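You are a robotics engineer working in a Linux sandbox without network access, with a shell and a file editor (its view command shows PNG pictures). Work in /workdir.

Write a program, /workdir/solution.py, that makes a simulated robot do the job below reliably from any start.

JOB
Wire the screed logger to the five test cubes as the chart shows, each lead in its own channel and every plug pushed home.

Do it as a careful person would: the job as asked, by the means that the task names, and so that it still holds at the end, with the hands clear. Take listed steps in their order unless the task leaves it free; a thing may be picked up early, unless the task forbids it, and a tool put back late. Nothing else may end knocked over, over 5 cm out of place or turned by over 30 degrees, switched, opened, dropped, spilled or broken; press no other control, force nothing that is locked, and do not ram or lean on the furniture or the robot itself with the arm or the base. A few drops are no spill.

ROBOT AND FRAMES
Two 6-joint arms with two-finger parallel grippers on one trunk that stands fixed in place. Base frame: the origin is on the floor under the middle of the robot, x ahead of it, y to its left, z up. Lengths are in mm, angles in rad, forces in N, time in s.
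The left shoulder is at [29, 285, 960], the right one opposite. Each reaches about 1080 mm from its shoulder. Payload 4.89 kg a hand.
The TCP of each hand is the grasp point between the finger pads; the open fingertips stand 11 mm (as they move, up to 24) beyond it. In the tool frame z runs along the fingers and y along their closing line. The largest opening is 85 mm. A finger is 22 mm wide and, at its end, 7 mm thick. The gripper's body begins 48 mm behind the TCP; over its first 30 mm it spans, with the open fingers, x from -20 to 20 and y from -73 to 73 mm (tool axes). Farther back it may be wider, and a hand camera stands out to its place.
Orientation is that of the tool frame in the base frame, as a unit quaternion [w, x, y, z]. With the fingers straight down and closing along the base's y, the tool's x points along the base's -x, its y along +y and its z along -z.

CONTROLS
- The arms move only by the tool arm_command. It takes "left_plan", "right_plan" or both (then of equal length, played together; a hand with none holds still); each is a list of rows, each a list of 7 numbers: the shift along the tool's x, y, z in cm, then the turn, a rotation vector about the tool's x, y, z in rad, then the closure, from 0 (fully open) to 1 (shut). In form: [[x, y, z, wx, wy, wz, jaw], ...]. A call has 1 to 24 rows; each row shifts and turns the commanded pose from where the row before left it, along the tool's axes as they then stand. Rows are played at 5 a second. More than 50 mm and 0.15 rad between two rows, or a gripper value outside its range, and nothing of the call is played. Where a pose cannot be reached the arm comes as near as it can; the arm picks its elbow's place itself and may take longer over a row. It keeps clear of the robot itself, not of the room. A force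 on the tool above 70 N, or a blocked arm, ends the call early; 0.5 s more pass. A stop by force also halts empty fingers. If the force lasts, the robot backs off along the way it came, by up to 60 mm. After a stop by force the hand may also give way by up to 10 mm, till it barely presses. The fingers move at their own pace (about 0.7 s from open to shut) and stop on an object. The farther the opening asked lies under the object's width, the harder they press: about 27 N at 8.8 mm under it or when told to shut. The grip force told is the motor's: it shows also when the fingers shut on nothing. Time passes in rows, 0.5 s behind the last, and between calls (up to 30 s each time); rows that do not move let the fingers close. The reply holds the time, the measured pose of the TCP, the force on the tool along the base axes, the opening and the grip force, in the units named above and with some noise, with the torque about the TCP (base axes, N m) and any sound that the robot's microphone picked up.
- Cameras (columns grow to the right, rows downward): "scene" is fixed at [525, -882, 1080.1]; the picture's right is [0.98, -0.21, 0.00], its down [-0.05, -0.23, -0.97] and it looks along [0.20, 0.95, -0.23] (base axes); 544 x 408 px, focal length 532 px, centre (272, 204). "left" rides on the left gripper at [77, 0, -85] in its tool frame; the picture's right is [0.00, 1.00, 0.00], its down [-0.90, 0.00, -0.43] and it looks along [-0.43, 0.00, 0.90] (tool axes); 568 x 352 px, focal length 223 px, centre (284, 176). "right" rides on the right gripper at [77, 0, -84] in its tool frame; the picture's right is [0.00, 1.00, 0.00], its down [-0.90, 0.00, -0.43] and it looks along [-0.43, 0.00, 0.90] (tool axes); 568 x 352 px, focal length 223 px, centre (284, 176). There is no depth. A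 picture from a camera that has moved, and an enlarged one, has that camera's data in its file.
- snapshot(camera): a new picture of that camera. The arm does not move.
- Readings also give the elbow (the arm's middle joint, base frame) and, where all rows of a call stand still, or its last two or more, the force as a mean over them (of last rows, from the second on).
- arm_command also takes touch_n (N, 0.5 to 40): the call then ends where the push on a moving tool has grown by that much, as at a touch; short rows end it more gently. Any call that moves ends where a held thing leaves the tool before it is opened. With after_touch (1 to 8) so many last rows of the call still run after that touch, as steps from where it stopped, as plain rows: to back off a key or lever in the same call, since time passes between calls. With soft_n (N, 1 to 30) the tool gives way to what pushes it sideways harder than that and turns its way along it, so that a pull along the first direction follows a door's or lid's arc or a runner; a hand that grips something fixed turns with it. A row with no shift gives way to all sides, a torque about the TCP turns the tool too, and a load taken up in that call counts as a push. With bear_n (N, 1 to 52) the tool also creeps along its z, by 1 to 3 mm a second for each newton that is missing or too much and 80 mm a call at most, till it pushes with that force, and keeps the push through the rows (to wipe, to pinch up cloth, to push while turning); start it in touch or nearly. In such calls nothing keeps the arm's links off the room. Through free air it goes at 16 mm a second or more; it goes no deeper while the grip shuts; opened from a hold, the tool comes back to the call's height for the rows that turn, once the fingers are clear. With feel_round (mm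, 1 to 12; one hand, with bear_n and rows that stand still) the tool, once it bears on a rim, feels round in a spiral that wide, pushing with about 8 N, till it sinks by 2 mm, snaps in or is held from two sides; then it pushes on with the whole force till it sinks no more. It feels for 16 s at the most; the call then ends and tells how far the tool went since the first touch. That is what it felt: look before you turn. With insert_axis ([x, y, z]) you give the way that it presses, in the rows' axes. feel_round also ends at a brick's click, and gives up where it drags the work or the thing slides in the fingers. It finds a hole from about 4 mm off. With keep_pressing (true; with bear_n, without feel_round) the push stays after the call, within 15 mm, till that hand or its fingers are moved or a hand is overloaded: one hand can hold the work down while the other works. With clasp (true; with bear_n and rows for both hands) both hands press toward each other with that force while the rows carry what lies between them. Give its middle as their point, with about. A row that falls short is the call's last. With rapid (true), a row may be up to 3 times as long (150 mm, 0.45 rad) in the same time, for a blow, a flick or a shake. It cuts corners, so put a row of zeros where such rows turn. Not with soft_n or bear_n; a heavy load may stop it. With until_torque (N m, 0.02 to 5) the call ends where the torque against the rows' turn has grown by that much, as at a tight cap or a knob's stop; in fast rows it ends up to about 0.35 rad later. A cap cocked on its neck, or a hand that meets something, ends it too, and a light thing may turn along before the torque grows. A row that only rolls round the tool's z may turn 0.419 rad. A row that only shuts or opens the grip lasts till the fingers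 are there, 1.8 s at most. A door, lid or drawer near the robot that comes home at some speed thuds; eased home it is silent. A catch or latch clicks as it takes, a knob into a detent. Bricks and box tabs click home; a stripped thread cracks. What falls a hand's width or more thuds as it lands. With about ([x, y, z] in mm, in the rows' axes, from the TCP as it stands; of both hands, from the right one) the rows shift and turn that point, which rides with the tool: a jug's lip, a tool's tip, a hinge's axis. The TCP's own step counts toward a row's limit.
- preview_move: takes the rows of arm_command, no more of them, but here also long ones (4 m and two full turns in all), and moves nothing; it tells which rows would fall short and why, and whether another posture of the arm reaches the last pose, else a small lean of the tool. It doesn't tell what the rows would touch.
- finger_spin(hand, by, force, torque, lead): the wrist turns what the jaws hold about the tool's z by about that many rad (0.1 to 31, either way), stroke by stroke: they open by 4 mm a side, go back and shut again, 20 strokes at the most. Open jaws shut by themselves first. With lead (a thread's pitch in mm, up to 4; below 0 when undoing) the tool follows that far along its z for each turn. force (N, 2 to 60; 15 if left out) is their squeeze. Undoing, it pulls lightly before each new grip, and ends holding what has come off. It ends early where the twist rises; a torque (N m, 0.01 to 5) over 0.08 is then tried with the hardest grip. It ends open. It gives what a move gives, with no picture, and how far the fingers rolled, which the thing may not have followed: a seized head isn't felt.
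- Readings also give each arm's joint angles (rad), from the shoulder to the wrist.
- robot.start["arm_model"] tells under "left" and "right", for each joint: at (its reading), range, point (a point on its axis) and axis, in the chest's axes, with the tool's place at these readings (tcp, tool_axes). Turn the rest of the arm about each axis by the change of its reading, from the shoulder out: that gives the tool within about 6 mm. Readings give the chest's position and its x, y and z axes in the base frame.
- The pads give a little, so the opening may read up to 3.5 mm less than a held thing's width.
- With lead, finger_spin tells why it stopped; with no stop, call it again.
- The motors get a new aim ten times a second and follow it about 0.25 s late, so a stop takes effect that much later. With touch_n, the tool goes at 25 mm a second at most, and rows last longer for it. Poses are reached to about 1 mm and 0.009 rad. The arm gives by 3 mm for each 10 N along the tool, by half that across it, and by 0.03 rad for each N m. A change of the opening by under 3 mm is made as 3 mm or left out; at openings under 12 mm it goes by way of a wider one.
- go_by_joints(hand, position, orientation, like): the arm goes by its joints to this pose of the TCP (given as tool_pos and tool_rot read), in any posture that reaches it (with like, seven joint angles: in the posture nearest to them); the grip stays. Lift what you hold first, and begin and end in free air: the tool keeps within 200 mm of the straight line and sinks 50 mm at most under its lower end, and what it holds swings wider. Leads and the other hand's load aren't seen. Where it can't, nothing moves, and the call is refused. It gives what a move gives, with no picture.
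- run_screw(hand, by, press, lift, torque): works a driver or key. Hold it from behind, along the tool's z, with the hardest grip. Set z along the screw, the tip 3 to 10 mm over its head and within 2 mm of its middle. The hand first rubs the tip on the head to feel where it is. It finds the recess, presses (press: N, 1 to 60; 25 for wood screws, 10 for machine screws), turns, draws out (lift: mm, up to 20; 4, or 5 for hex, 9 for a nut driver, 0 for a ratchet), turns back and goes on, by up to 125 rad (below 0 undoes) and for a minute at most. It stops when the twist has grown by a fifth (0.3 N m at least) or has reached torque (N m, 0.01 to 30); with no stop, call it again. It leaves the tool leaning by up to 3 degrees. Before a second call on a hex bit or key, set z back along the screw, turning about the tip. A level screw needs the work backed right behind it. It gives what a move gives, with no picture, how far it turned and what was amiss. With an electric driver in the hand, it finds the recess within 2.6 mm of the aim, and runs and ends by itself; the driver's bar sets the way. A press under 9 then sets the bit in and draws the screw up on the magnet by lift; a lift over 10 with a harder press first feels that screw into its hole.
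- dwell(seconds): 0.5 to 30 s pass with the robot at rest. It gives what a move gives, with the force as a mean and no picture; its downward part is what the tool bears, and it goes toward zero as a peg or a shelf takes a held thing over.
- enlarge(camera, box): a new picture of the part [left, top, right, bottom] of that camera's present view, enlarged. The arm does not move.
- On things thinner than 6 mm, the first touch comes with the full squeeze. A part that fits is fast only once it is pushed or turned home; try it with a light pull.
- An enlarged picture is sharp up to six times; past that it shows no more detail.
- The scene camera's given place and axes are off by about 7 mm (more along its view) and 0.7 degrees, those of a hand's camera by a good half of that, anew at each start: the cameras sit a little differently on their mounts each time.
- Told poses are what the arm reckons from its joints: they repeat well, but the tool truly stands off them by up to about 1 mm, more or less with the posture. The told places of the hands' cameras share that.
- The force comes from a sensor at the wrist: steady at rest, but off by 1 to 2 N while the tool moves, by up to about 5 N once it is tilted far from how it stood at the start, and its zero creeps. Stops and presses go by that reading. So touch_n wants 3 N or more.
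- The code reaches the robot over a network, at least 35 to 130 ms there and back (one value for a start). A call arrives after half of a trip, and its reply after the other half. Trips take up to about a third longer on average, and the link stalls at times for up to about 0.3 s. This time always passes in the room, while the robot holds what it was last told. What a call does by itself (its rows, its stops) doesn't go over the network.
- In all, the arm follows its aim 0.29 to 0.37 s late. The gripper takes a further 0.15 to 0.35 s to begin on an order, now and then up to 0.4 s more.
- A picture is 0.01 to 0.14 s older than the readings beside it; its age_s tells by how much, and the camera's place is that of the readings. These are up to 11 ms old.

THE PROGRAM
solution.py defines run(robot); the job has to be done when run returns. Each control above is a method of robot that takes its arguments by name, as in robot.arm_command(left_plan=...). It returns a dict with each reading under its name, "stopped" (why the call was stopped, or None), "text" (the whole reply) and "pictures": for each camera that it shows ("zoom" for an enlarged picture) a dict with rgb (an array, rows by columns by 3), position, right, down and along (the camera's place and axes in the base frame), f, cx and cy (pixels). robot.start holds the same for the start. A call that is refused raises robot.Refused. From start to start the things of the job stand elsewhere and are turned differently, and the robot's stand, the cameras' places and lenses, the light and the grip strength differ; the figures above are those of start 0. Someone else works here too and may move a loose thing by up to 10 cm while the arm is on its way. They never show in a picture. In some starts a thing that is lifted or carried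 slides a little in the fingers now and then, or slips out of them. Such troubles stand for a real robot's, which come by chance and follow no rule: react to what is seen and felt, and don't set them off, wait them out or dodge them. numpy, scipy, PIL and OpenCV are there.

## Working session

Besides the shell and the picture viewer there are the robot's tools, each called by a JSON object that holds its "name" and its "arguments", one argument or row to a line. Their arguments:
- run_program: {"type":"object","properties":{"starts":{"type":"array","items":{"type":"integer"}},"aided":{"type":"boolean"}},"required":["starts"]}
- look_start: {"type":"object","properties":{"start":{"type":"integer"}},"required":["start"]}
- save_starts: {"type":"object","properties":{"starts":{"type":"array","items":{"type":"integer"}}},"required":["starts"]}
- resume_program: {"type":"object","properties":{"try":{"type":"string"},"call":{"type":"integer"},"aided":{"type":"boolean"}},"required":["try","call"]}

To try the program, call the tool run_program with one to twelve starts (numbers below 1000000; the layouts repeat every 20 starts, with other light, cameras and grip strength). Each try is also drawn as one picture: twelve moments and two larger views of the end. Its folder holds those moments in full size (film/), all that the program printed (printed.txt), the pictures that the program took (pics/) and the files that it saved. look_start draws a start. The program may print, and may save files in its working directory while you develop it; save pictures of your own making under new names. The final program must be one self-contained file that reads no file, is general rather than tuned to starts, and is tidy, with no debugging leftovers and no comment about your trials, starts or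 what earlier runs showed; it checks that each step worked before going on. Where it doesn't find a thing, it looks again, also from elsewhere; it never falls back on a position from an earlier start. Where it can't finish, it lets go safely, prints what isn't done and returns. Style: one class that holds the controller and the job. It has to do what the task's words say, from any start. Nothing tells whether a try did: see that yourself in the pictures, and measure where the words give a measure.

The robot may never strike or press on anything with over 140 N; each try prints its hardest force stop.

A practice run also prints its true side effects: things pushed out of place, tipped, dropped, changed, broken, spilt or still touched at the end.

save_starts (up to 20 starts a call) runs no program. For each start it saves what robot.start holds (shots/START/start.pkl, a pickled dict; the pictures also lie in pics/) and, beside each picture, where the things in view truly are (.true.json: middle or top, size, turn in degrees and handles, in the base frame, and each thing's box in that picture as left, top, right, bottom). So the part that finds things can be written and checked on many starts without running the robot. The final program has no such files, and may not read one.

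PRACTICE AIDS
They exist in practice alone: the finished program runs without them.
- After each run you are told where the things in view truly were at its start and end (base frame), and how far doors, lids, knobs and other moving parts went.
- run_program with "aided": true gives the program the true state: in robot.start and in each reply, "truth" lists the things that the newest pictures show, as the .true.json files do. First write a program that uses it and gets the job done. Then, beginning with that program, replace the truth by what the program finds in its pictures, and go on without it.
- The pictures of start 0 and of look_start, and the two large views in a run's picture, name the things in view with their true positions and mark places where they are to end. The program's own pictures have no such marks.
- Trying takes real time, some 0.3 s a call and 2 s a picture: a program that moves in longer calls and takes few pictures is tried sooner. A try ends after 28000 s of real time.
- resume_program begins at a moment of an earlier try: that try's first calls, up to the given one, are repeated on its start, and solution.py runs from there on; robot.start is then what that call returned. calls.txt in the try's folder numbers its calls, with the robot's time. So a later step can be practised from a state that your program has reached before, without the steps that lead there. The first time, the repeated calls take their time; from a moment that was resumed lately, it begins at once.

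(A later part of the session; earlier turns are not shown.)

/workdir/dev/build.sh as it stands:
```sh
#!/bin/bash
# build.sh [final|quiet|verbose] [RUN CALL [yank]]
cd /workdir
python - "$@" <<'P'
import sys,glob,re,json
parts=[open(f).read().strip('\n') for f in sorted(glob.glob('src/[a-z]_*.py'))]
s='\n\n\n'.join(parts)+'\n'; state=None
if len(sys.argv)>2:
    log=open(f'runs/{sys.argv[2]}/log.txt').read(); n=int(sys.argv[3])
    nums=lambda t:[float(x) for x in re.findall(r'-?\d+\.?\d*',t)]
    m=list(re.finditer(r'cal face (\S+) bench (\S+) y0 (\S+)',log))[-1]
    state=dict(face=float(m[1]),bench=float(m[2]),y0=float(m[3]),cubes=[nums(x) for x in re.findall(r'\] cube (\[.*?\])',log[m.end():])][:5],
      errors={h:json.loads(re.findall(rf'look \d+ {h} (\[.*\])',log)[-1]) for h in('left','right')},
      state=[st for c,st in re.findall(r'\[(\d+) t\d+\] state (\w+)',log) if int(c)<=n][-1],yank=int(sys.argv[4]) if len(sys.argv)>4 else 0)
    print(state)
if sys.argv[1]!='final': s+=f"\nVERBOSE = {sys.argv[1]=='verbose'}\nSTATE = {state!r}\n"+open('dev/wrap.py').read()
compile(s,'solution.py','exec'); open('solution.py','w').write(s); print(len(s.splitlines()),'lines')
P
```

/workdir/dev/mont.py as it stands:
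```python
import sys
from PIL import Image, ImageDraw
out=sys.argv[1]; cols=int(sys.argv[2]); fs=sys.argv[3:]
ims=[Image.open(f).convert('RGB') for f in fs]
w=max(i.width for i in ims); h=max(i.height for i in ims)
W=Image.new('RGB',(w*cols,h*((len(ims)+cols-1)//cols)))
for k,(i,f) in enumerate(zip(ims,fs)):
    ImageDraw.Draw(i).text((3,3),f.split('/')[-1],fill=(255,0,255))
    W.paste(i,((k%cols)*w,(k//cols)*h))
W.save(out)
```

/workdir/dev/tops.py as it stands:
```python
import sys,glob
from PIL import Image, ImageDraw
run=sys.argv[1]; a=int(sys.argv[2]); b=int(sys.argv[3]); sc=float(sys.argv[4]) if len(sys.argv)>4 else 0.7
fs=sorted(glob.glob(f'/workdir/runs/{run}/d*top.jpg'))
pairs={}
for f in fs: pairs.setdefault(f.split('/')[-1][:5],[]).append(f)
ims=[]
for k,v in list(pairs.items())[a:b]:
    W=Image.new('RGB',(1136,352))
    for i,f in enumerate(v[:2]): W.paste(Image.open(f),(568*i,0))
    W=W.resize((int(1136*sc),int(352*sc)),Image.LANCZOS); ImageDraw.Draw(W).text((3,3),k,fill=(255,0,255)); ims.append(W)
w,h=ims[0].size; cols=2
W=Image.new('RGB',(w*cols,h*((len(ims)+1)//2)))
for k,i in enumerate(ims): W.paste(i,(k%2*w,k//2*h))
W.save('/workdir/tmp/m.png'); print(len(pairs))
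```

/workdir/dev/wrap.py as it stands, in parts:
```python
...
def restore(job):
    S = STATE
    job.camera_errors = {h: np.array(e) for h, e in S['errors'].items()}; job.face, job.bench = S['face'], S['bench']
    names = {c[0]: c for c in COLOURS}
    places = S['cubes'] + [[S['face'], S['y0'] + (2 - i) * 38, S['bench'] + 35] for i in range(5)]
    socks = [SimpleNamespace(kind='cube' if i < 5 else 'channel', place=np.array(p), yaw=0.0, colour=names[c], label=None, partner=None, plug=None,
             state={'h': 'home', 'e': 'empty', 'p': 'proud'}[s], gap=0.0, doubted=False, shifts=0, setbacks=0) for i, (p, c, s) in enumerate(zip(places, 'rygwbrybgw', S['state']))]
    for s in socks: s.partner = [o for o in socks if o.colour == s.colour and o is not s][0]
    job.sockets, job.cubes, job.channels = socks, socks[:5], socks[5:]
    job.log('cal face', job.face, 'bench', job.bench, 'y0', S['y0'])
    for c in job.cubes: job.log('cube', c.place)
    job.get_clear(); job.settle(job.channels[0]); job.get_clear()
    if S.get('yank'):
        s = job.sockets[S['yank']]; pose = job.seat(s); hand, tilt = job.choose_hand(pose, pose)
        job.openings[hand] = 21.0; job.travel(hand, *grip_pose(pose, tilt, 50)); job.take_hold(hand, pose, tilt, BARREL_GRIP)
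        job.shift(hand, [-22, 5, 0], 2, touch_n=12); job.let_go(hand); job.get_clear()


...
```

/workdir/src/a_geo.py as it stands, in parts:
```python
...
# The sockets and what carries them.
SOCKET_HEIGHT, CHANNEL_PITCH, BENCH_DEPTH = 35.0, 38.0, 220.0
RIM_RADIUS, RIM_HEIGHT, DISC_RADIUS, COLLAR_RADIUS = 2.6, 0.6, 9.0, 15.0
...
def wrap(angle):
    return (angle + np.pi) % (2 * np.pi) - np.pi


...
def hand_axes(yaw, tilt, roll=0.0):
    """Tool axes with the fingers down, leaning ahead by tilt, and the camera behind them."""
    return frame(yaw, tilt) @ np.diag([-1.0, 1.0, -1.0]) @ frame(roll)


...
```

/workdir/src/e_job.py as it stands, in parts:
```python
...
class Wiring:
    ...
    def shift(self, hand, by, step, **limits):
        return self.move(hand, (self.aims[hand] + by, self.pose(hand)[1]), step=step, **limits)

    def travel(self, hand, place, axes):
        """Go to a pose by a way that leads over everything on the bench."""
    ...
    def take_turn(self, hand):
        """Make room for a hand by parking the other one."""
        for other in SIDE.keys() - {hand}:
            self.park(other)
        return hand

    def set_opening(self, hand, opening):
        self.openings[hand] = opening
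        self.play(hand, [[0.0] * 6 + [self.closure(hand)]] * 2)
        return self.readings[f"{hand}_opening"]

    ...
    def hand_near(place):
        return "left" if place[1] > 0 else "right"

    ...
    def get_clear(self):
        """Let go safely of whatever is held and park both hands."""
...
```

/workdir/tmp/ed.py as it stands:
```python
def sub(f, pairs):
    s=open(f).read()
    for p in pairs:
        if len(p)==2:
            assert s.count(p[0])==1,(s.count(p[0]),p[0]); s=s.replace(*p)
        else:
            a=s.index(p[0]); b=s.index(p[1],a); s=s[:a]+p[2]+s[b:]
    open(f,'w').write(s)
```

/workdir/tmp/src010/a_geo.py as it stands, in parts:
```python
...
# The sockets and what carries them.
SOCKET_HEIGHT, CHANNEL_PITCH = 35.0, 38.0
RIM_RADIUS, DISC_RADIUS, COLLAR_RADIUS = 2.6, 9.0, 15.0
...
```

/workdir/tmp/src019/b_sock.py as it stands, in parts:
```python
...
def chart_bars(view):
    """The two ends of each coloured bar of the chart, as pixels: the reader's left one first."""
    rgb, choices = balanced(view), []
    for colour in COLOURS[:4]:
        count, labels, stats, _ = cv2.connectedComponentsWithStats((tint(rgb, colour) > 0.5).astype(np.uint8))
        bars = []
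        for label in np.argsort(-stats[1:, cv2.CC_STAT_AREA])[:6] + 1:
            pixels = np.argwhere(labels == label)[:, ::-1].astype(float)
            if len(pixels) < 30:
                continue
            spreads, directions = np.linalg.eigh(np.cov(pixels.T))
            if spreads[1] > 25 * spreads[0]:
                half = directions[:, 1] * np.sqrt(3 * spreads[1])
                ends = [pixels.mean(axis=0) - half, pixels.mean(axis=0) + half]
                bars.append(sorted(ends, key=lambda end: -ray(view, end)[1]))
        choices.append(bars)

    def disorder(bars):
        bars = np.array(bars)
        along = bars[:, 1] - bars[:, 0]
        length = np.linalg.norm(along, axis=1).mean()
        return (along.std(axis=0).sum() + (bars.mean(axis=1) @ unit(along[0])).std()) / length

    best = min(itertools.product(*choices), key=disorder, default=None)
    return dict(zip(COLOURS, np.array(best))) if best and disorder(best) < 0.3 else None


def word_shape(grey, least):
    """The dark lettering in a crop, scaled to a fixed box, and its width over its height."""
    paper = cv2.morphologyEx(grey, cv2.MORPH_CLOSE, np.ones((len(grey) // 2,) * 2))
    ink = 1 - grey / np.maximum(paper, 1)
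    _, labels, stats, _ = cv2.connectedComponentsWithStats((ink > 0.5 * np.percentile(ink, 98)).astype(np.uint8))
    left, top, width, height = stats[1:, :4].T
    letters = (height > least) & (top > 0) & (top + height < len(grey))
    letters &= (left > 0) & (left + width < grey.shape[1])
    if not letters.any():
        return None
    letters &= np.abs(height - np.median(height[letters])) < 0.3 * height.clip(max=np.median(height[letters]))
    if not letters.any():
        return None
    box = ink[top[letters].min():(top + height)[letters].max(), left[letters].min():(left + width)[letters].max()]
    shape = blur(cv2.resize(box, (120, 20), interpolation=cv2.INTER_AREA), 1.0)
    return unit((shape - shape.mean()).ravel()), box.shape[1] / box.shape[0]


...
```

```bash
cd /workdir && cd tmp && python - <<'P'
from ed import sub
sub('../src/a_geo.py',[('SOCKET_HEIGHT, CHANNEL_PITCH, BENCH_DEPTH = 35.0, 38.0, 220.0','SOCKET_HEIGHT, CHANNEL_PITCH = 35.0, 38.0')])
sub('../src/b_sock.py',[('        count, labels, stats, _ = cv2.connectedComponentsWithStats((tint','        _, labels, stats, _ = cv2.connectedComponentsWithStats((tint'),
('''    _, labels, stats, _ = cv2.connectedComponentsWithStats((ink > 0.5 * np.percentile(ink, 98)).astype(np.uint8))''','''    stats = cv2.connectedComponentsWithStats((ink > 0.5 * np.percentile(ink, 98)).astype(np.uint8))[2]''')])
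P
cd .. && ls shots | head -3; python - <<'P'
import json,glob
f=sorted(glob.glob('/workdir/shots/0/pics/*scene.true.json')+glob.glob('/workdir/shots/0/*scene.true.json'))
print(f)
d=json.load(open(f[0]))
for t in (d if isinstance(d,list) else d.get('things',d)): print(json.dumps(t)[:260])
P
grep -n "state" runs/019_start4/log.txt | cut -c1-60
```

```text
0
1
10
['/workdir/shots/0/pics/000_scene.true.json']
{"name": "red lead", "centre": [640.0, 94.0, 744.0], "corners": [[639.0, 35.0, 742.0], [717.0, 113.0, 747.0], [634.0, 154.0, 746.0], [585.0, 78.0, 741.0]], "top_z": 747.0, "box": [198, 247, 265, 272]}
{"name": "red plug", "centre": [742.0, 112.0, 747.0], "size": [14.0, 14.0, 54.0], "yaw": -93.0, "tilt": 89, "foot_top_z": [739.0, 755.0], "box": [263, 247, 290, 255]}
{"name": "red plug", "centre": [734.0, 55.0, 747.0], "size": [14.0, 14.0, 54.0], "yaw": -98.0, "tilt": 90, "foot_top_z": [740.0, 754.0], "box": [265, 257, 293, 264]}
{"name": "yellow lead", "centre": [682.0, 192.0, 743.0], "corners": [[675.0, 130.0, 742.0], [761.0, 195.0, 747.0], [737.0, 249.0, 747.0], [630.0, 226.0, 742.0]], "top_z": 747.0, "box": [214, 232, 277, 254]}
{"name": "yellow plug", "centre": [760.0, 259.0, 747.0], "size": [14.0, 14.0, 54.0], "yaw": -66.0, "tilt": 90, "foot_top_z": [740.0, 754.0], "box": [261, 227, 281, 235]}
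{"name": "yellow plug", "centre": [784.0, 205.0, 747.0], "size": [14.0, 14.0, 54.0], "yaw": -67.0, "tilt": 90, "foot_top_z": [740.0, 754.0], "box": [277, 233, 296, 241]}
{"name": "blue lead", "centre": [626.0, -318.0, 744.0], "corners": [[597.0, -373.0, 742.0], [700.0, -345.0, 747.0], [699.0, -287.0, 747.0], [593.0, -269.0, 744.0]], "top_z": 747.0, "box": [212, 342, 321, 404]}
{"name": "blue plug", "centre": [724.0, -285.0, 747.0], "size": [14.0, 14.0, 54.0], "yaw": -87.0, "tilt": 89, "foot_top_z": [739.0, 755.0], "box": [307, 340, 346, 353]}
{"name": "blue plug", "centre": [725.0, -345.0, 747.0], "size": [14.0, 14.0, 54.0], "yaw": -89.0, "tilt": 90, "foot_top_z": [740.0, 754.0], "box": [320, 363, 364, 378]}
{"name": "green lead", "centre": [679.0, -63.0, 743.0], "corners": [[746.0, -105.0, 747.0], [756.0, -46.0, 747.0], [657.0, -5.0, 742.0], [635.0, -105.0, 742.0]], "top_z": 747.0, "box": [230, 274, 306, 305]}
{"name": "green plug", "centre": [781.0, -50.0, 747.0], "size": [14.0, 14.0, 54.0], "yaw": -99.0, "tilt": 90, "foot_top_z": [740.0, 754.0], "box": [302, 274, 333, 283]}
{"name": "green plug", "centre": [771.0, -109.0, 747.0], "size": [14.0, 14.0, 54.0], "yaw": -99.0, "tilt": 90, "foot_top_z": [740.0, 754.0], "box": [306, 287, 339, 296]}
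{"name": "white lead", "centre": [660.0, -231.0, 743.0], "corners": [[684.0, -284.0, 742.0], [724.0, -184.0, 747.0], [627.0, -174.0, 742.0], [622.0, -272.0, 742.0]], "top_z": 747.0, "box": [230, 313, 327, 360]}
{"name": "white plug", "centre": [749.0, -178.0, 747.0], "size": [14.0, 14.0, 54.0], "yaw": -76.0, "tilt": 90, "foot_top_z": [740.0, 754.0], "box": [304, 305, 337, 317]}
{"name": "white plug", "centre": [763.0, -236.0, 747.0], "size": [14.0, 14.0, 54.0], "yaw": -76.0, "tilt": 90, "foot_top_z": [740.0, 754.0], "box": [325, 320, 359, 334]}
108:[88 t129] state eeeeeeeeee r0.99/0.00/-9 y0.98/0.00/-9 g
160:[122 t194] state eeeeeeeeeh r1.00/0.00/-9 y0.97/0.00/-9 
213:[157 t261] state eeeheeeeeh r1.00/0.00/-9 y0.98/0.00/-9 
264:[190 t327] state eeeheeeehh r1.00/0.00/-9 y0.98/0.00/-9 
316:[225 t397] state eeeheheehh r1.00/0.00/42 y0.98/0.00/-9 
367:[258 t461] state eehheheehh r1.00/0.00/48 y0.97/0.00/-9 
418:[292 t529] state hehheheehh y0.98/0.00/-9 b0.95/0.00/-9 
469:[326 t604] state hehhehehhh y0.98/0.00/-9 b0.97/0.00/-72
520:[359 t666] state hehhhhehhh y0.98/0.00/-9 y1.00/0.00/-9
572:[395 t747] state hehhhhhhhh y1.00/0.17/81
611:[420 t799] state hehhhhhhhh y0.99/0.00/45
```

```bash
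cd /workdir && cd tmp && python - <<'P'
from ed import sub
sub('../dev/wrap.py',[('''    if S.get('yank'):
''','''    if S.get('yank', 0) < 0:
        hand = job.hand_near(job.channels[0].place); job.take_turn(hand); job.set_opening(hand, 12.0)
        p = job.channels[0].place + [25, 0, 130]; job.travel(hand, p, hand_axes(0.0, 0.2))
        job.shift(hand, [0, 0, -100], 3, touch_n=16); job.shift(hand, [S['yank'], 0, 0], 2); job.shift(hand, [0, 0, 60], 10); job.set_opening(hand, 85.0); job.get_clear()
    elif S.get('yank'):
''')])
P
cd .. && dev/build.sh quiet 019_start4 190 -30
```

```text
{'face': 888.18, 'bench': 739.48, 'y0': -140.45, 'cubes': [[887.6, 152.1, 774.2], [887.6, 73.9, 774.3], [888.4, -4.9, 774.4], [888.0, -276.8, 774.6], [883.8, -364.1, 774.9]], 'errors': {'left': [0.9957, -1.7069, -2.4993, -0.0013, -0.0078, -0.0014], 'right': [0.0274, -0.483, 2.6735, -0.0037, 0.002, -0.0039]}, 'state': 'eeeheeeehh', 'yank': -30}
1530 lines
```

{"name": "resume_program", "arguments": {
  "try": "019_start4",
  "call": 190,
  "aided": true
}}

```text
start 4: the program ran to its end; ended at 920 s after 291 calls; force stops 0; side effects: none; picture: runs/020_start4/film.png
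truly, at the start (base frame, mm): red lead middle [683.0, 61.0, 743.0]; red plug middle [784.0, 77.0, 747.0], turned -98.0 degrees; red plug middle [776.0, 18.0, 747.0], turned -98.0 degrees; yellow lead middle [689.0, 239.0, 743.0]; yellow plug middle [791.0, 253.0, 747.0], turned -99.0 degrees; yellow plug middle [782.0, 194.0, 747.0], turned -99.0 degrees; blue lead middle [723.0, -420.0, 743.0]; blue plug middle [825.0, -406.0, 747.0], turned -100.0 degrees; blue plug middle [815.0, -465.0, 747.0], turned -99.0 degrees; green lead middle [732.0, -78.0, 743.0]; green plug middle [825.0, -34.0, 747.0], turned -82.0 degrees; green plug middle [833.0, -93.0, 747.0], turned -82.0 degrees; white lead middle [679.0, -248.0, 743.0]; white plug middle [777.0, -217.0, 747.0], turned -89.0 degrees; white plug middle [778.0, -277.0, 747.0], turned -89.0 degrees
truly, at the end (base frame, mm): red lead middle [788.0, 42.0, 755.0]; red plug middle [876.0, 152.0, 775.0], turned -90.0 degrees; red plug middle [876.0, -64.0, 775.0], turned -90.0 degrees; yellow lead middle [781.0, -16.0, 756.0]; yellow plug middle [876.0, 74.0, 775.0], turned -90.0 degrees; yellow plug middle [876.0, -102.0, 775.0], turned -90.0 degrees; blue lead middle [787.0, -250.0, 760.0]; blue plug middle [876.0, -140.0, 775.0], turned -90.0 degrees; blue plug middle [876.0, -365.0, 775.0], turned -90.0 degrees; green lead middle [782.0, -91.0, 754.0]; green plug middle [876.0, -4.0, 775.0], turned -90.0 degrees; green plug middle [876.0, -178.0, 775.0], turned -90.0 degrees; white lead middle [779.0, -245.0, 756.0]; white plug middle [874.0, -216.0, 775.0], turned -90.0 degrees; white plug middle [876.0, -276.0, 775.0], turned -90.0 degrees; dark stain pot middle [713.0, 465.0, 763.0], turned -90.0 degrees
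[290 t920] END hhhhhhhhhh rR gL rL bL bR yR yL @12 yL
```

```bash
cd /workdir && sed -n 1,75p runs/020_start4/log.txt | grep -v "look \|socket " | cut -c1-200; ls runs/020_start4/*logger*
```

```text
[0 t327] cal face 888.18 bench 739.48 y0 -140.45
[0 t327] cube [887.6 152.1 774.2]
[0 t327] cube [887.6  73.9 774.3]
[0 t327] cube [888.4  -4.9 774.4]
[0 t327] cube [ 888.  -276.8  774.6]
[0 t327] cube [ 883.8 -364.1  774.9]
   1 t330.4 right n=11 {} pos [821.0, -141.1, 914.7] F [-0.3, 0.1, 0.0] op 85.0  
   2 t331.5 right n=2 {} pos [821.0, -141.1, 914.5] F [-0.3, 0.1, -0.2] op 85.0  
[3 t332] logger [ 888.2 -140.4  774.5] yaw 0.00 dx 0.00
   4 t334.6 right n=11 {} pos [560.7, -421.1, 1019.7] F [-0.1, 1.2, -0.1] op 85.0  
   5 t336.5 right n=2 {} pos [560.7, -421.1, 1019.7] F [0.0, 1.0, -0.1] op 12.2  
   6 t340.1 right n=14 {} pos [912.0, -63.3, 905.0] F [-0.3, 0.4, 0.5] op 12.2  
   8 t345.1 right n=35 {'touch_n': 16} pos [912.0, -63.6, 855.7] F [0.2, 0.9, 3.4] op 12.2 stopped in row 22 (right hand): the force on the tool change 
   9 t349.2 right n=17 {} pos [882.9, -63.2, 855.9] F [0.8, 0.8, -0.2] op 12.2  
   10 t351.6 right n=8 {} pos [882.5, -63.7, 915.8] F [0.2, 0.5, -0.1] op 12.2  
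   11 t353.5 right n=2 {} pos [882.4, -63.7, 915.9] F [0.2, 0.6, 0.1] op 85.0  
   12 t357.0 right n=14 {} pos [561.4, -421.0, 1020.5] F [0.1, 0.8, 0.0] op 85.0  
   13 t360.4 left n=12 {} pos [830.5, 93.5, 980.4] F [0.0, -0.9, -0.2] op 85.0  
   14 t361.6 left n=2 {} pos [830.2, 94.2, 980.7] F [-0.4, -0.9, -0.1] op 85.0  
   16 t364.8 left n=12 {} pos [559.9, 420.5, 1020.5] F [0.3, -0.5, -0.1] op 85.0  
   17 t367.4 right n=9 {} pos [829.8, -305.1, 981.3] F [-0.3, 0.2, 0.8] op 85.0  
   18 t368.5 right n=2 {} pos [829.8, -305.1, 981.2] F [-0.5, 0.6, 0.6] op 85.0  
   20 t371.2 right n=9 {} pos [561.1, -421.1, 1021.2] F [-0.1, 0.8, 0.3] op 85.0  
[20 t371] state eeeheeeehh r1.00/0.00/-6 y0.99/0.00/-9 g0.99/0.00/33 b0.98/0.00/-9 r0.99/0.00/-9 y1.00/0.00/-9 b0.97/0.00/-9
[20 t371] ACT rR
[21 t371] hand right 0.24 [772.9  17.4 746.5] -9.00 -> [881.2 -64.4 774.5]
   22 t376.2 right n=15 {} pos [819.2, 10.7, 878.0] F [-0.2, 0.7, 0.2] op 85.0  
   23 t377.4 right n=2 {} pos [819.3, 10.6, 878.4] F [0.0, 0.8, 0.5] op 85.0  
   25 t379.4 right n=5 {} pos [748.0, 20.9, 838.0] F [-0.1, 0.8, 0.7] op 21.7  
[26 t379] plug red [774.2  17.5 747.2] [-7.9  1.4] 1.02 met 0.94 clutter 0.00 grip (-4, 0.0, 21.0) true [774.   18.3 747.   -8.   90. ]
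   27 t382.8 right n=7 {'touch_n': 5} pos [760.7, 19.3, 784.7] F [-0.2, 0.6, 0.6] op 21.7  
   28 t383.9 right n=2 {} pos [760.9, 19.4, 782.7] F [-0.1, 0.1, 0.3] op 21.7  
   29 t387.5 right n=14 {'touch_n': 3.5} pos [765.4, 18.4, 766.0] F [0.3, 0.2, 2.4] op 21.7  
   30 t389.2 right n=2 {} pos [765.3, 18.6, 766.2] F [-0.3, 0.5, 3.2] op 14.0  
[30 t389] grip miss(tool) [-0.2 -0.2  0.4] op 14.00 force 30.30
   31 t390.6 right n=3 {'touch_n': 12} pos [765.4, 18.6, 772.4] F [0.0, 0.7, -0.1] op 14.0  
   32 t392.7 right n=4 {'touch_n': 4.5} pos [737.9, 22.3, 772.1] F [0.4, 0.7, 0.1] op 14.0  
   34 t403.9 right n=27 {'touch_n': 4.5} pos [837.1, -64.4, 788.2] F [0.1, 0.8, 0.2] op 14.0  
[35 t404] held [-1.9 -0.5 19. ] d [ 1.8 -0.5 -1.7] ang [ 0. -2.] 1.01 met 0.93 1 true-est [ 1.7  0.9 -1.1  0.  88. ]
   36 t405.6 right n=4 {'touch_n': 4} pos [845.1, -64.1, 786.2] F [-0.5, 0.9, 0.0] op 14.0  
   37 t408.1 right n=20 {'touch_n': 3} pos [850.5, -64.4, 786.4] F [0.3, 0.6, 0.1] op 14.0 stopped in row 10 (right hand): the force on the tool change 
[38 t408] held [-1.3 -0.5 18.1] d [ 0.6 -0.1 -0.9] ang [ 0. -0.] 1.00 met 0.93 1 true-est [ 2.4  0.9 -2.3  0.  90. ]
[38 t408] hole by [0.  0.  7.7] vs survey [-2.6 -0.4  1.9] score 0.96
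   39 t409.6 right n=3 {} pos [847.5, -63.9, 786.2] F [0.3, 0.4, -0.5] op 14.0  
   40 t410.9 right n=3 {} pos [848.9, -64.2, 794.3] F [0.2, 0.9, -0.9] op 14.0  
   41 t413.9 right n=11 {'touch_n': 10} pos [854.9, -64.0, 794.2] F [-3.8, -0.1, 0.7] op 14.0  
   42 t416.2 right n=8 {'touch_n': 28.0} pos [863.8, -64.0, 794.3] F [-7.3, -0.2, 0.1] op 14.0  heard: snap
   43 t417.6 right n=3 {'touch_n': 28.0} pos [865.5, -63.9, 794.1] F [-10.1, -0.9, 1.3] op 14.0  
   44 t418.8 right n=2 {} pos [865.5, -64.0, 794.1] F [-5.5, 0.5, 0.3] op 14.0  
   45 t420.7 right n=2 {} pos [865.5, -64.0, 794.1] F [-0.2, 0.5, -0.4] op 22.4  
   46 t422.5 right n=5 {} pos [854.3, -64.0, 838.1] F [0.2, 1.1, -0.4] op 22.8  
[46 t422] inserted red heard: snap
   47 t426.1 right n=14 {} pos [560.3, -420.3, 1019.9] F [0.2, 1.0, 0.3] op 22.8  
   48 t429.4 left n=12 {} pos [829.7, 92.8, 981.5] F [-0.3, -0.8, 0.4] op 85.0  
   49 t430.6 left n=2 {} pos [830.0, 93.0, 981.5] F [-0.3, -1.3, 0.1] op 85.0  
   51 t433.8 left n=12 {} pos [561.1, 419.9, 1020.9] F [-0.3, -1.3, -0.2] op 85.0  
   52 t436.4 right n=9 {} pos [830.7, -305.8, 981.9] F [-0.2, 0.8, 0.7] op 22.4  
runs/020_start4/d0003_1logger.jpg
```

```bash
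cd /workdir && sed -i 's/job.shift(hand, \[0, 0, -100\], 3, touch_n=16); job.shift/job.shift(hand, [0, 0, -100], 3, touch_n=16); job.shift(hand, [0, 0, -4], 2); job.shift/' dev/wrap.py && dev/build.sh quiet 019_start4 190 -30
```

```text
{'face': 888.18, 'bench': 739.48, 'y0': -140.45, 'cubes': [[887.6, 152.1, 774.2], [887.6, 73.9, 774.3], [888.4, -4.9, 774.4], [888.0, -276.8, 774.6], [883.8, -364.1, 774.9]], 'errors': {'left': [0.9957, -1.7069, -2.4993, -0.0013, -0.0078, -0.0014], 'right': [0.0274, -0.483, 2.6735, -0.0037, 0.002, -0.0039]}, 'state': 'eeeheeeehh', 'yank': -30}
1530 lines
```

{"name": "resume_program", "arguments": {
  "try": "019_start4",
  "call": 190,
  "aided": true
}}

```text
start 4: the program ran to its end; ended at 921 s after 294 calls; force stops 0; side effects: none; picture: runs/021_start4/film.png
truly, at the start (base frame, mm): red lead middle [683.0, 61.0, 743.0]; red plug middle [784.0, 77.0, 747.0], turned -98.0 degrees; red plug middle [776.0, 18.0, 747.0], turned -98.0 degrees; yellow lead middle [689.0, 239.0, 743.0]; yellow plug middle [791.0, 253.0, 747.0], turned -99.0 degrees; yellow plug middle [782.0, 194.0, 747.0], turned -99.0 degrees; blue lead middle [723.0, -420.0, 743.0]; blue plug middle [825.0, -406.0, 747.0], turned -100.0 degrees; blue plug middle [815.0, -465.0, 747.0], turned -99.0 degrees; green lead middle [732.0, -78.0, 743.0]; green plug middle [825.0, -34.0, 747.0], turned -82.0 degrees; green plug middle [833.0, -93.0, 747.0], turned -82.0 degrees; white lead middle [679.0, -248.0, 743.0]; white plug middle [777.0, -217.0, 747.0], turned -89.0 degrees; white plug middle [778.0, -277.0, 747.0], turned -89.0 degrees
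truly, at the end (base frame, mm): red lead middle [787.0, 43.0, 756.0]; red plug middle [876.0, 152.0, 775.0], turned -90.0 degrees; red plug middle [876.0, -64.0, 775.0], turned -90.0 degrees; yellow lead middle [782.0, -16.0, 756.0]; yellow plug middle [876.0, 74.0, 775.0], turned -90.0 degrees; yellow plug middle [876.0, -102.0, 775.0], turned -90.0 degrees; blue lead middle [787.0, -250.0, 760.0]; blue plug middle [876.0, -140.0, 775.0], turned -90.0 degrees; blue plug middle [876.0, -365.0, 775.0], turned -90.0 degrees; green lead middle [782.0, -91.0, 754.0]; green plug middle [876.0, -4.0, 775.0], turned -90.0 degrees; green plug middle [876.0, -178.0, 775.0], turned -90.0 degrees; white lead middle [779.0, -245.0, 755.0]; white plug middle [874.0, -216.0, 775.0], turned -90.0 degrees; white plug middle [876.0, -276.0, 775.0], turned -90.0 degrees; dark stain pot middle [713.0, 465.0, 763.0], turned -90.0 degrees
[293 t921] END hhhhhhhhhh gL rR rL bL bR yR yL @12 yL
```

```bash
cd /workdir && sed -n 7,45p runs/021_start4/log.txt | grep -v "look " | cut -c1-200; python dev/tops.py 021_start4 0 2 1.0
```

```text
   1 t330.4 right n=11 {} pos [821.0, -141.0, 914.7] F [-0.3, 0.1, 0.0] op 85.0  
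   2 t331.5 right n=2 {} pos [821.0, -141.0, 914.5] F [-0.3, 0.1, -0.2] op 85.0  
[3 t332] logger [ 888.2 -140.4  774.5] yaw 0.00 dx 0.00
   4 t334.6 right n=11 {} pos [560.8, -420.5, 1019.7] F [-0.2, 1.0, 0.2] op 85.0  
   5 t336.7 right n=2 {} pos [560.8, -420.5, 1019.7] F [0.5, 0.8, 0.1] op 12.2  
   6 t340.4 right n=14 {} pos [911.9, -63.6, 903.7] F [0.1, 0.3, 0.4] op 12.2  
   8 t345.5 right n=35 {'touch_n': 16} pos [911.7, -63.7, 855.8] F [1.0, 0.8, 1.9] op 12.2 stopped in row 22 (right hand): the force on the tool change 
   9 t347.1 right n=4 {} pos [911.6, -63.6, 855.7] F [-0.3, 0.2, 7.6] op 12.2  
   10 t351.2 right n=17 {} pos [884.0, -63.8, 858.6] F [4.2, 1.0, 10.0] op 12.2  
   11 t353.6 right n=8 {} pos [882.6, -63.8, 912.3] F [0.1, 0.5, 0.1] op 12.2  
   12 t355.7 right n=2 {} pos [882.6, -63.8, 912.2] F [0.0, 0.6, -0.1] op 85.0  
   13 t359.3 right n=14 {} pos [559.0, -419.1, 1017.7] F [0.2, 0.6, 0.4] op 85.0  
   14 t362.4 left n=12 {} pos [829.9, 93.7, 980.2] F [-0.5, -0.4, 0.2] op 85.0  
   15 t363.6 left n=2 {} pos [829.9, 93.7, 980.4] F [-0.1, -0.5, -0.1] op 85.0  
   17 t366.8 left n=12 {} pos [559.8, 419.9, 1020.3] F [-0.1, -0.8, 0.0] op 85.0  
   18 t369.4 right n=9 {} pos [829.6, -304.9, 980.9] F [-0.2, 0.6, 0.8] op 85.0  
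   19 t370.5 right n=2 {} pos [829.6, -305.0, 980.7] F [-0.2, 0.5, 0.5] op 85.0  
   21 t373.2 right n=9 {} pos [560.8, -420.8, 1019.3] F [0.2, 0.7, 0.0] op 85.0  
      socket red empty met 0.12 like -0.08 gap -4.1
      socket yellow empty met 0.09 like -0.01 gap 4.6
      socket green empty met 0.08 like 0.00 gap 9.0
      socket white home met 0.90 like 0.88 gap -1.5
      socket blue empty met 0.07 like 0.00 gap 10.0
      socket red empty met 0.07 like 0.00 gap 14.4
      socket yellow empty met 0.07 like 0.00 gap 12.6
      socket blue empty met 0.06 like 0.00 gap 3.8
      socket green home met 0.74 like 0.83 gap -1.0
      socket white home met 0.86 like 0.91 gap 0.4
[21 t373] state eeeheeeehh r0.99/0.00/-6 y0.98/0.00/-9 g0.99/0.00/33 b0.96/0.00/-9 r0.99/0.00/-9 y1.00/0.00/-9 b0.97/0.00/-9
[21 t373] ACT gL
[22 t373] hand right 0.24 [824.5 -40.6 746.5] 33.00 -> [881.4  -4.9 774.4]
   23 t378.8 right n=15 {} pos [863.7, -15.3, 874.9] F [0.0, 0.5, 0.4] op 85.0  
   24 t379.9 right n=2 {} pos [863.6, -15.4, 875.0] F [0.0, 0.7, 0.2] op 85.0  
   26 t381.9 right n=5 {} pos [803.9, -55.8, 836.1] F [0.2, 0.5, 0.8] op 21.7  
9
```

View /workdir/runs/021_start4/film.png

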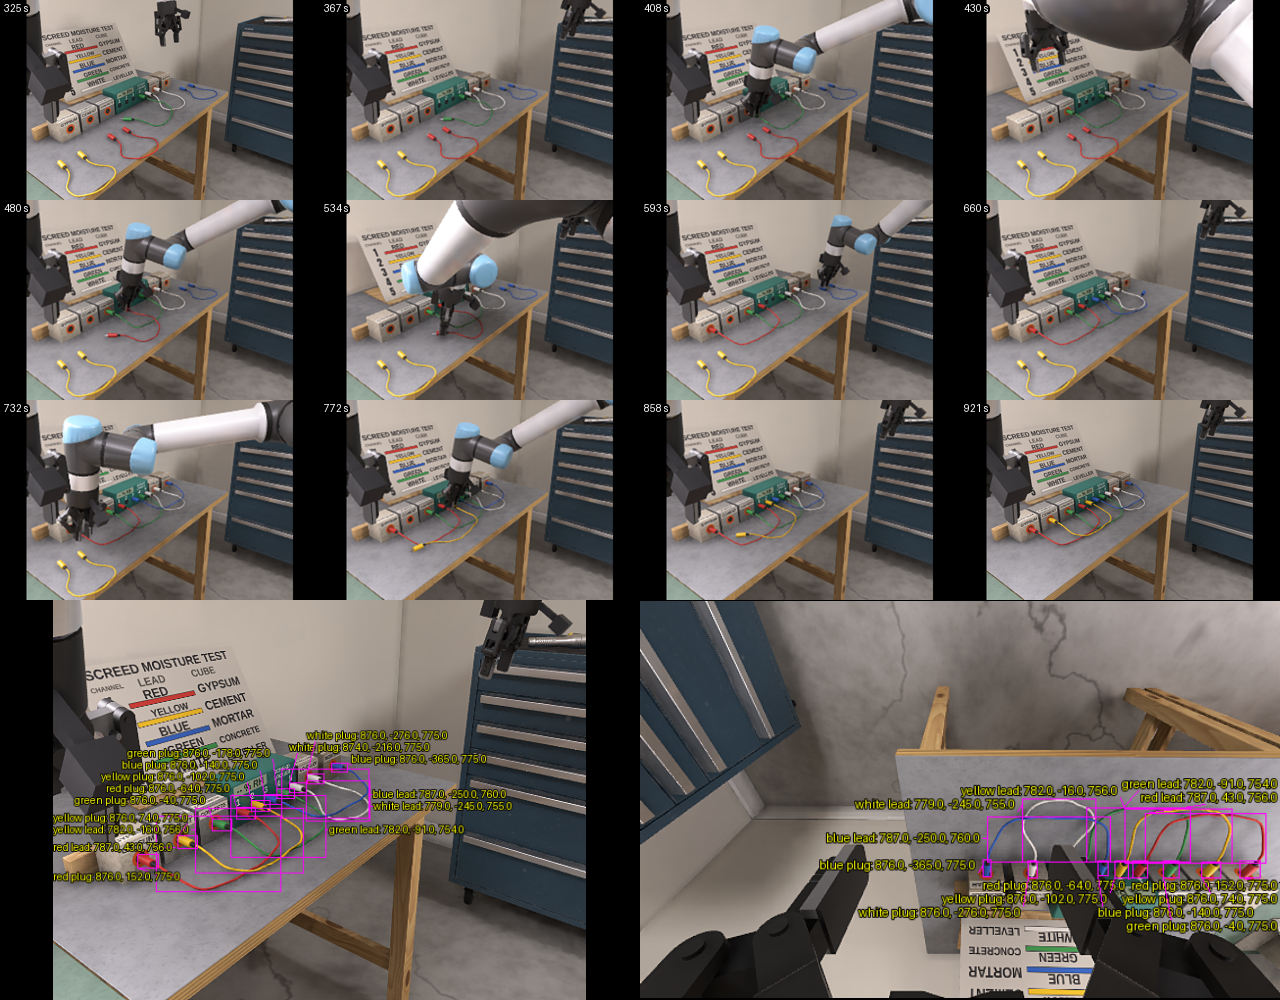

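```bash
cd /workdir && sed -i 's/job.shift(hand, \[-22, 5, 0\], 2, touch_n=12)/job.shift(hand, [0, 0, 2], 2); job.shift(hand, [-24, 9, 0], 2)/' dev/wrap.py && dev/build.sh quiet 019_start4 190 9
```

```text
{'face': 888.18, 'bench': 739.48, 'y0': -140.45, 'cubes': [[887.6, 152.1, 774.2], [887.6, 73.9, 774.3], [888.4, -4.9, 774.4], [888.0, -276.8, 774.6], [883.8, -364.1, 774.9]], 'errors': {'left': [0.9957, -1.7069, -2.4993, -0.0013, -0.0078, -0.0014], 'right': [0.0274, -0.483, 2.6735, -0.0037, 0.002, -0.0039]}, 'state': 'eeeheeeehh', 'yank': 9}
1530 lines
```

{"name": "resume_program", "arguments": {
  "try": "019_start4",
  "call": 190,
  "aided": true
}}

```text
start 4: the program ran to its end; ended at 976 s after 331 calls; force stops 0; side effects: none; picture: runs/022_start4/film.png
truly, at the start (base frame, mm): red lead middle [683.0, 61.0, 743.0]; red plug middle [784.0, 77.0, 747.0], turned -98.0 degrees; red plug middle [776.0, 18.0, 747.0], turned -98.0 degrees; yellow lead middle [689.0, 239.0, 743.0]; yellow plug middle [791.0, 253.0, 747.0], turned -99.0 degrees; yellow plug middle [782.0, 194.0, 747.0], turned -99.0 degrees; blue lead middle [723.0, -420.0, 743.0]; blue plug middle [825.0, -406.0, 747.0], turned -100.0 degrees; blue plug middle [815.0, -465.0, 747.0], turned -99.0 degrees; green lead middle [732.0, -78.0, 743.0]; green plug middle [825.0, -34.0, 747.0], turned -82.0 degrees; green plug middle [833.0, -93.0, 747.0], turned -82.0 degrees; white lead middle [679.0, -248.0, 743.0]; white plug middle [777.0, -217.0, 747.0], turned -89.0 degrees; white plug middle [778.0, -277.0, 747.0], turned -89.0 degrees
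truly, at the end (base frame, mm): red lead middle [787.0, 44.0, 756.0]; red plug middle [876.0, 152.0, 775.0], turned -90.0 degrees; red plug middle [876.0, -61.0, 775.0], turned -90.0 degrees; yellow lead middle [781.0, -14.0, 756.0]; yellow plug middle [876.0, 74.0, 775.0], turned -90.0 degrees; yellow plug middle [876.0, -99.0, 775.0], turned -90.0 degrees; blue lead middle [788.0, -249.0, 760.0]; blue plug middle [876.0, -138.0, 775.0], turned -90.0 degrees; blue plug middle [876.0, -365.0, 775.0], turned -90.0 degrees; green lead middle [782.0, -89.0, 754.0]; green plug middle [876.0, -4.0, 775.0], turned -90.0 degrees; green plug middle [876.0, -175.0, 775.0], turned -91.0 degrees; white lead middle [779.0, -244.0, 756.0]; white plug middle [874.0, -213.0, 775.0], turned -90.0 degrees; white plug middle [876.0, -276.0, 775.0], turned -90.0 degrees; dark stain pot middle [713.0, 465.0, 763.0], turned -90.0 degrees
[329 t976] END hhhhhhhhhh socke sockh socke sockh bL bR gL rR rL yR yL @12 yL
```

```bash
cd /workdir && sed -n 7,105p runs/022_start4/log.txt | grep -v "look \| socket " | cut -c1-200; python dev/mont.py tmp/m.png 3 runs/022_start4/*logger.jpg runs/022_start4/*sock.jpg
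```

```text
   1 t330.4 right n=11 {} pos [821.1, -140.3, 914.7] F [-0.1, 0.4, -0.3] op 85.0  
   2 t331.5 right n=2 {} pos [821.2, -140.7, 914.9] F [-0.3, 0.5, 0.0] op 85.0  
[3 t332] logger [ 888.2 -140.4  774.5] yaw 0.00 dx 0.00
   4 t334.6 right n=11 {} pos [560.4, -420.7, 1019.3] F [-0.2, 0.9, 0.2] op 85.0  
[5 t335] hand right 0.24 [ 873.2 -216.4  774.5] 0.00 -> [ 873.2 -216.4  774.5]
   6 t337.8 right n=12 {} pos [852.3, -217.3, 841.9] F [0.1, 1.0, 0.4] op 21.3  
   7 t340.1 right n=5 {'touch_n': 5} pos [859.8, -217.4, 810.2] F [0.2, 0.4, 0.2] op 21.3  
   8 t341.2 right n=2 {} pos [860.4, -217.1, 809.2] F [0.1, 0.9, 0.2] op 21.3  
   9 t344.8 right n=14 {'touch_n': 3.5} pos [865.1, -217.6, 791.4] F [0.1, 0.9, 0.1] op 21.3  
   10 t346.3 right n=2 {} pos [864.7, -216.7, 791.5] F [-0.1, 3.4, 0.1] op 14.0  
[10 t346] grip miss(tool) [ 0.3 -0.2  2.6] op 14.00 force 29.70
   11 t347.7 right n=3 {} pos [864.8, -216.6, 791.7] F [0.3, 1.5, -4.2] op 14.0  
   12 t351.2 right n=14 {} pos [841.5, -208.8, 791.6] F [3.6, -2.0, -2.8] op 14.0  
   13 t353.2 right n=2 {} pos [841.5, -208.7, 791.7] F [0.2, 0.7, -0.2] op 23.4  
   14 t354.8 right n=4 {} pos [830.3, -208.0, 836.9] F [-0.2, 0.9, -0.1] op 23.4  
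   15 t358.1 right n=12 {} pos [560.7, -421.1, 1019.6] F [-0.1, 0.6, -0.1] op 23.4  
   16 t361.3 left n=12 {} pos [829.9, 93.4, 979.8] F [-0.6, -0.7, 0.3] op 85.0  
   17 t362.5 left n=2 {} pos [830.0, 93.5, 980.2] F [-0.3, -1.0, 0.4] op 85.0  
   19 t365.7 left n=12 {} pos [559.1, 420.0, 1018.2] F [-0.3, -1.1, 0.0] op 85.0  
   20 t368.3 right n=9 {} pos [829.5, -305.3, 980.4] F [-0.2, 0.1, 1.1] op 23.4  
   21 t370.2 right n=2 {} pos [829.4, -305.5, 980.5] F [-0.1, 0.4, 1.1] op 85.0  
   23 t372.9 right n=9 {} pos [560.1, -421.7, 1020.1] F [0.0, 0.8, 0.4] op 85.0  
[23 t373] SOCKET far green home -> empty 0.14 0.19 -3.19
   24 t376.2 right n=11 {} pos [821.5, -141.4, 915.7] F [-0.1, 0.8, 0.0] op 85.0  
   25 t377.4 right n=2 {} pos [821.5, -141.7, 915.9] F [-0.1, 1.0, -0.2] op 85.0  
[26 t377] logger [ 875.4 -133.3  774.5] yaw -8.02 dx -12.77
   27 t379.6 right n=5 {} pos [839.9, -134.2, 830.3] F [0.1, 0.8, -0.3] op 31.1  
   28 t382.1 right n=3 {'touch_n': 5} pos [839.2, -132.7, 790.4] F [0.3, 1.9, 1.8] op 30.8  
   29 t385.3 right n=18 {'touch_n': 16} pos [857.3, -134.0, 789.9] F [-0.2, 0.7, -0.4] op 31.1 stopped in row 13 (right hand): the force on the tool change 
   30 t386.7 right n=3 {} pos [845.0, -133.6, 790.3] F [0.3, 0.6, -0.7] op 31.1  
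   31 t388.4 right n=5 {} pos [808.1, -133.9, 914.3] F [0.0, 0.9, -0.3] op 31.1  
   32 t390.4 right n=2 {} pos [808.1, -133.8, 914.2] F [-0.1, 0.8, -0.2] op 85.0  
[33 t390] logger [ 879.4 -134.6  774.5] yaw -6.30 dx -8.79
   34 t392.7 right n=5 {} pos [843.1, -134.8, 829.4] F [-0.3, 0.3, -0.2] op 30.8  
   35 t395.2 right n=3 {'touch_n': 5} pos [842.7, -134.9, 789.2] F [0.2, 1.1, 0.3] op 30.8  
   36 t398.7 right n=16 {'touch_n': 16} pos [863.2, -134.8, 789.4] F [0.0, 0.7, -0.5] op 30.8 stopped in row 14 (right hand): the force on the tool change 
   37 t400.0 right n=3 {} pos [851.1, -134.8, 789.1] F [0.5, 0.9, -0.1] op 30.8  
   38 t401.8 right n=5 {} pos [812.2, -134.3, 914.4] F [0.4, 0.8, -0.3] op 30.8  
   39 t403.7 right n=2 {} pos [812.2, -134.3, 914.5] F [0.3, 1.0, -0.4] op 85.0  
[40 t404] logger [ 883.8 -135.9  774.5] yaw -3.44 dx -4.35
   41 t405.9 right n=5 {} pos [847.4, -135.4, 829.4] F [0.1, 0.5, 0.0] op 30.4  
   42 t408.5 right n=3 {'touch_n': 5} pos [847.8, -136.1, 789.5] F [0.1, 0.7, 0.1] op 30.4  
   43 t411.9 right n=14 {'touch_n': 16} pos [867.1, -136.0, 790.6] F [0.0, 1.1, -0.4] op 30.4 stopped in row 14 (right hand): the force on the tool change 
   44 t413.3 right n=3 {} pos [855.2, -135.5, 790.7] F [0.1, 0.6, -0.1] op 30.8  
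   45 t415.1 right n=5 {} pos [816.1, -136.3, 914.4] F [-0.1, 0.3, -0.2] op 30.8  
   46 t417.0 right n=2 {} pos [816.4, -136.0, 914.2] F [0.0, 0.8, -0.3] op 84.7  
[47 t417] logger [ 887.8 -137.6  774.5] yaw -0.57 dx -0.39
   48 t418.9 right n=3 {} pos [868.9, -175.4, 896.5] F [0.0, 0.6, 0.5] op 84.7  
   49 t420.0 right n=2 {} pos [869.0, -175.3, 896.7] F [0.1, 0.5, -0.2] op 84.7  
[50 t420] SOCKET near green home -> home 0.98 0.77 -1.82
[50 t420] SOCKET far white home -> empty 0.13 0.06 8.47
   51 t421.6 right n=3 {} pos [821.2, -137.5, 914.1] F [0.9, 0.8, 0.1] op 85.0  
   52 t422.8 right n=2 {} pos [821.3, -137.5, 914.0] F [0.4, 0.7, 0.0] op 84.7  
[53 t423] logger [ 888.  -137.6  774.5] yaw -0.57 dx -0.15
   54 t424.9 right n=4 {} pos [869.7, -213.5, 897.0] F [-0.4, 1.3, 0.5] op 84.7  
   55 t426.0 right n=2 {} pos [869.8, -213.4, 896.5] F [-0.4, 0.9, 0.1] op 84.7  
[56 t426] SOCKET near white home -> home 0.95 0.83 -0.27
[56 t426] state eeeheeeehh r0.99/0.00/-9 y0.98/0.00/-9 g0.99/0.00/33 b0.99/0.00/-9 r0.99/0.00/-9 y0.99/0.00/-9 b0.98/0.00/-9
[56 t426] ACT bL
   57 t430.2 right n=11 {} pos [559.8, -420.3, 1019.7] F [0.3, 0.5, 0.4] op 85.0  
[58 t430] hand right 0.24 [ 824.3 -406.3  746.5] -9.00 -> [ 881.  -137.5  774.5]
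   59 t433.0 right n=10 {} pos [871.5, -413.6, 876.9] F [-0.2, 0.5, -0.1] op 84.7  
   60 t434.2 right n=2 {} pos [871.5, -413.9, 877.2] F [-0.1, 0.3, 0.2] op 84.7  
   62 t436.2 right n=5 {} pos [798.1, -402.6, 838.1] F [-0.6, 0.7, 0.7] op 21.3  
[63 t436] plug blue [ 823.3 -406.9  747.5] [-9.4  1.3] 1.01 met 0.70 clutter 0.00 grip (-4, 0.0, 21.0) true [ 823.  -405.7  747.   -10.    90. ]
   64 t439.5 right n=7 {'touch_n': 5} pos [809.6, -404.9, 784.7] F [0.2, 1.2, 0.8] op 21.3  
   65 t440.7 right n=2 {} pos [810.5, -404.1, 782.7] F [0.1, 1.0, 0.5] op 21.3  
   66 t444.2 right n=14 {'touch_n': 3.5} pos [815.2, -405.0, 766.2] F [-0.1, 0.6, 1.0] op 21.3 stopped in row 14 (right hand): the force on the tool change 
   67 t445.4 right n=2 {} pos [815.0, -405.0, 767.0] F [-0.3, 1.1, 0.3] op 21.3  
   68 t446.9 right n=2 {} pos [815.1, -405.0, 767.0] F [-0.1, 1.3, 0.1] op 14.0  
[68 t447] grip miss(tool) [-0.8  0.6  0.1] op 14.00 force 29.30
   69 t448.4 right n=3 {'touch_n': 12} pos [815.2, -405.3, 773.1] F [-0.4, 0.3, -0.3] op 14.0  
   70 t450.5 right n=4 {'touch_n': 4.5} pos [788.0, -401.0, 772.7] F [0.6, 0.8, -0.2] op 14.0  
   72 t469.0 right n=44 {'touch_n': 4.5} pos [836.9, -137.5, 788.6] F [0.0, 0.9, 0.4] op 14.0  
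```

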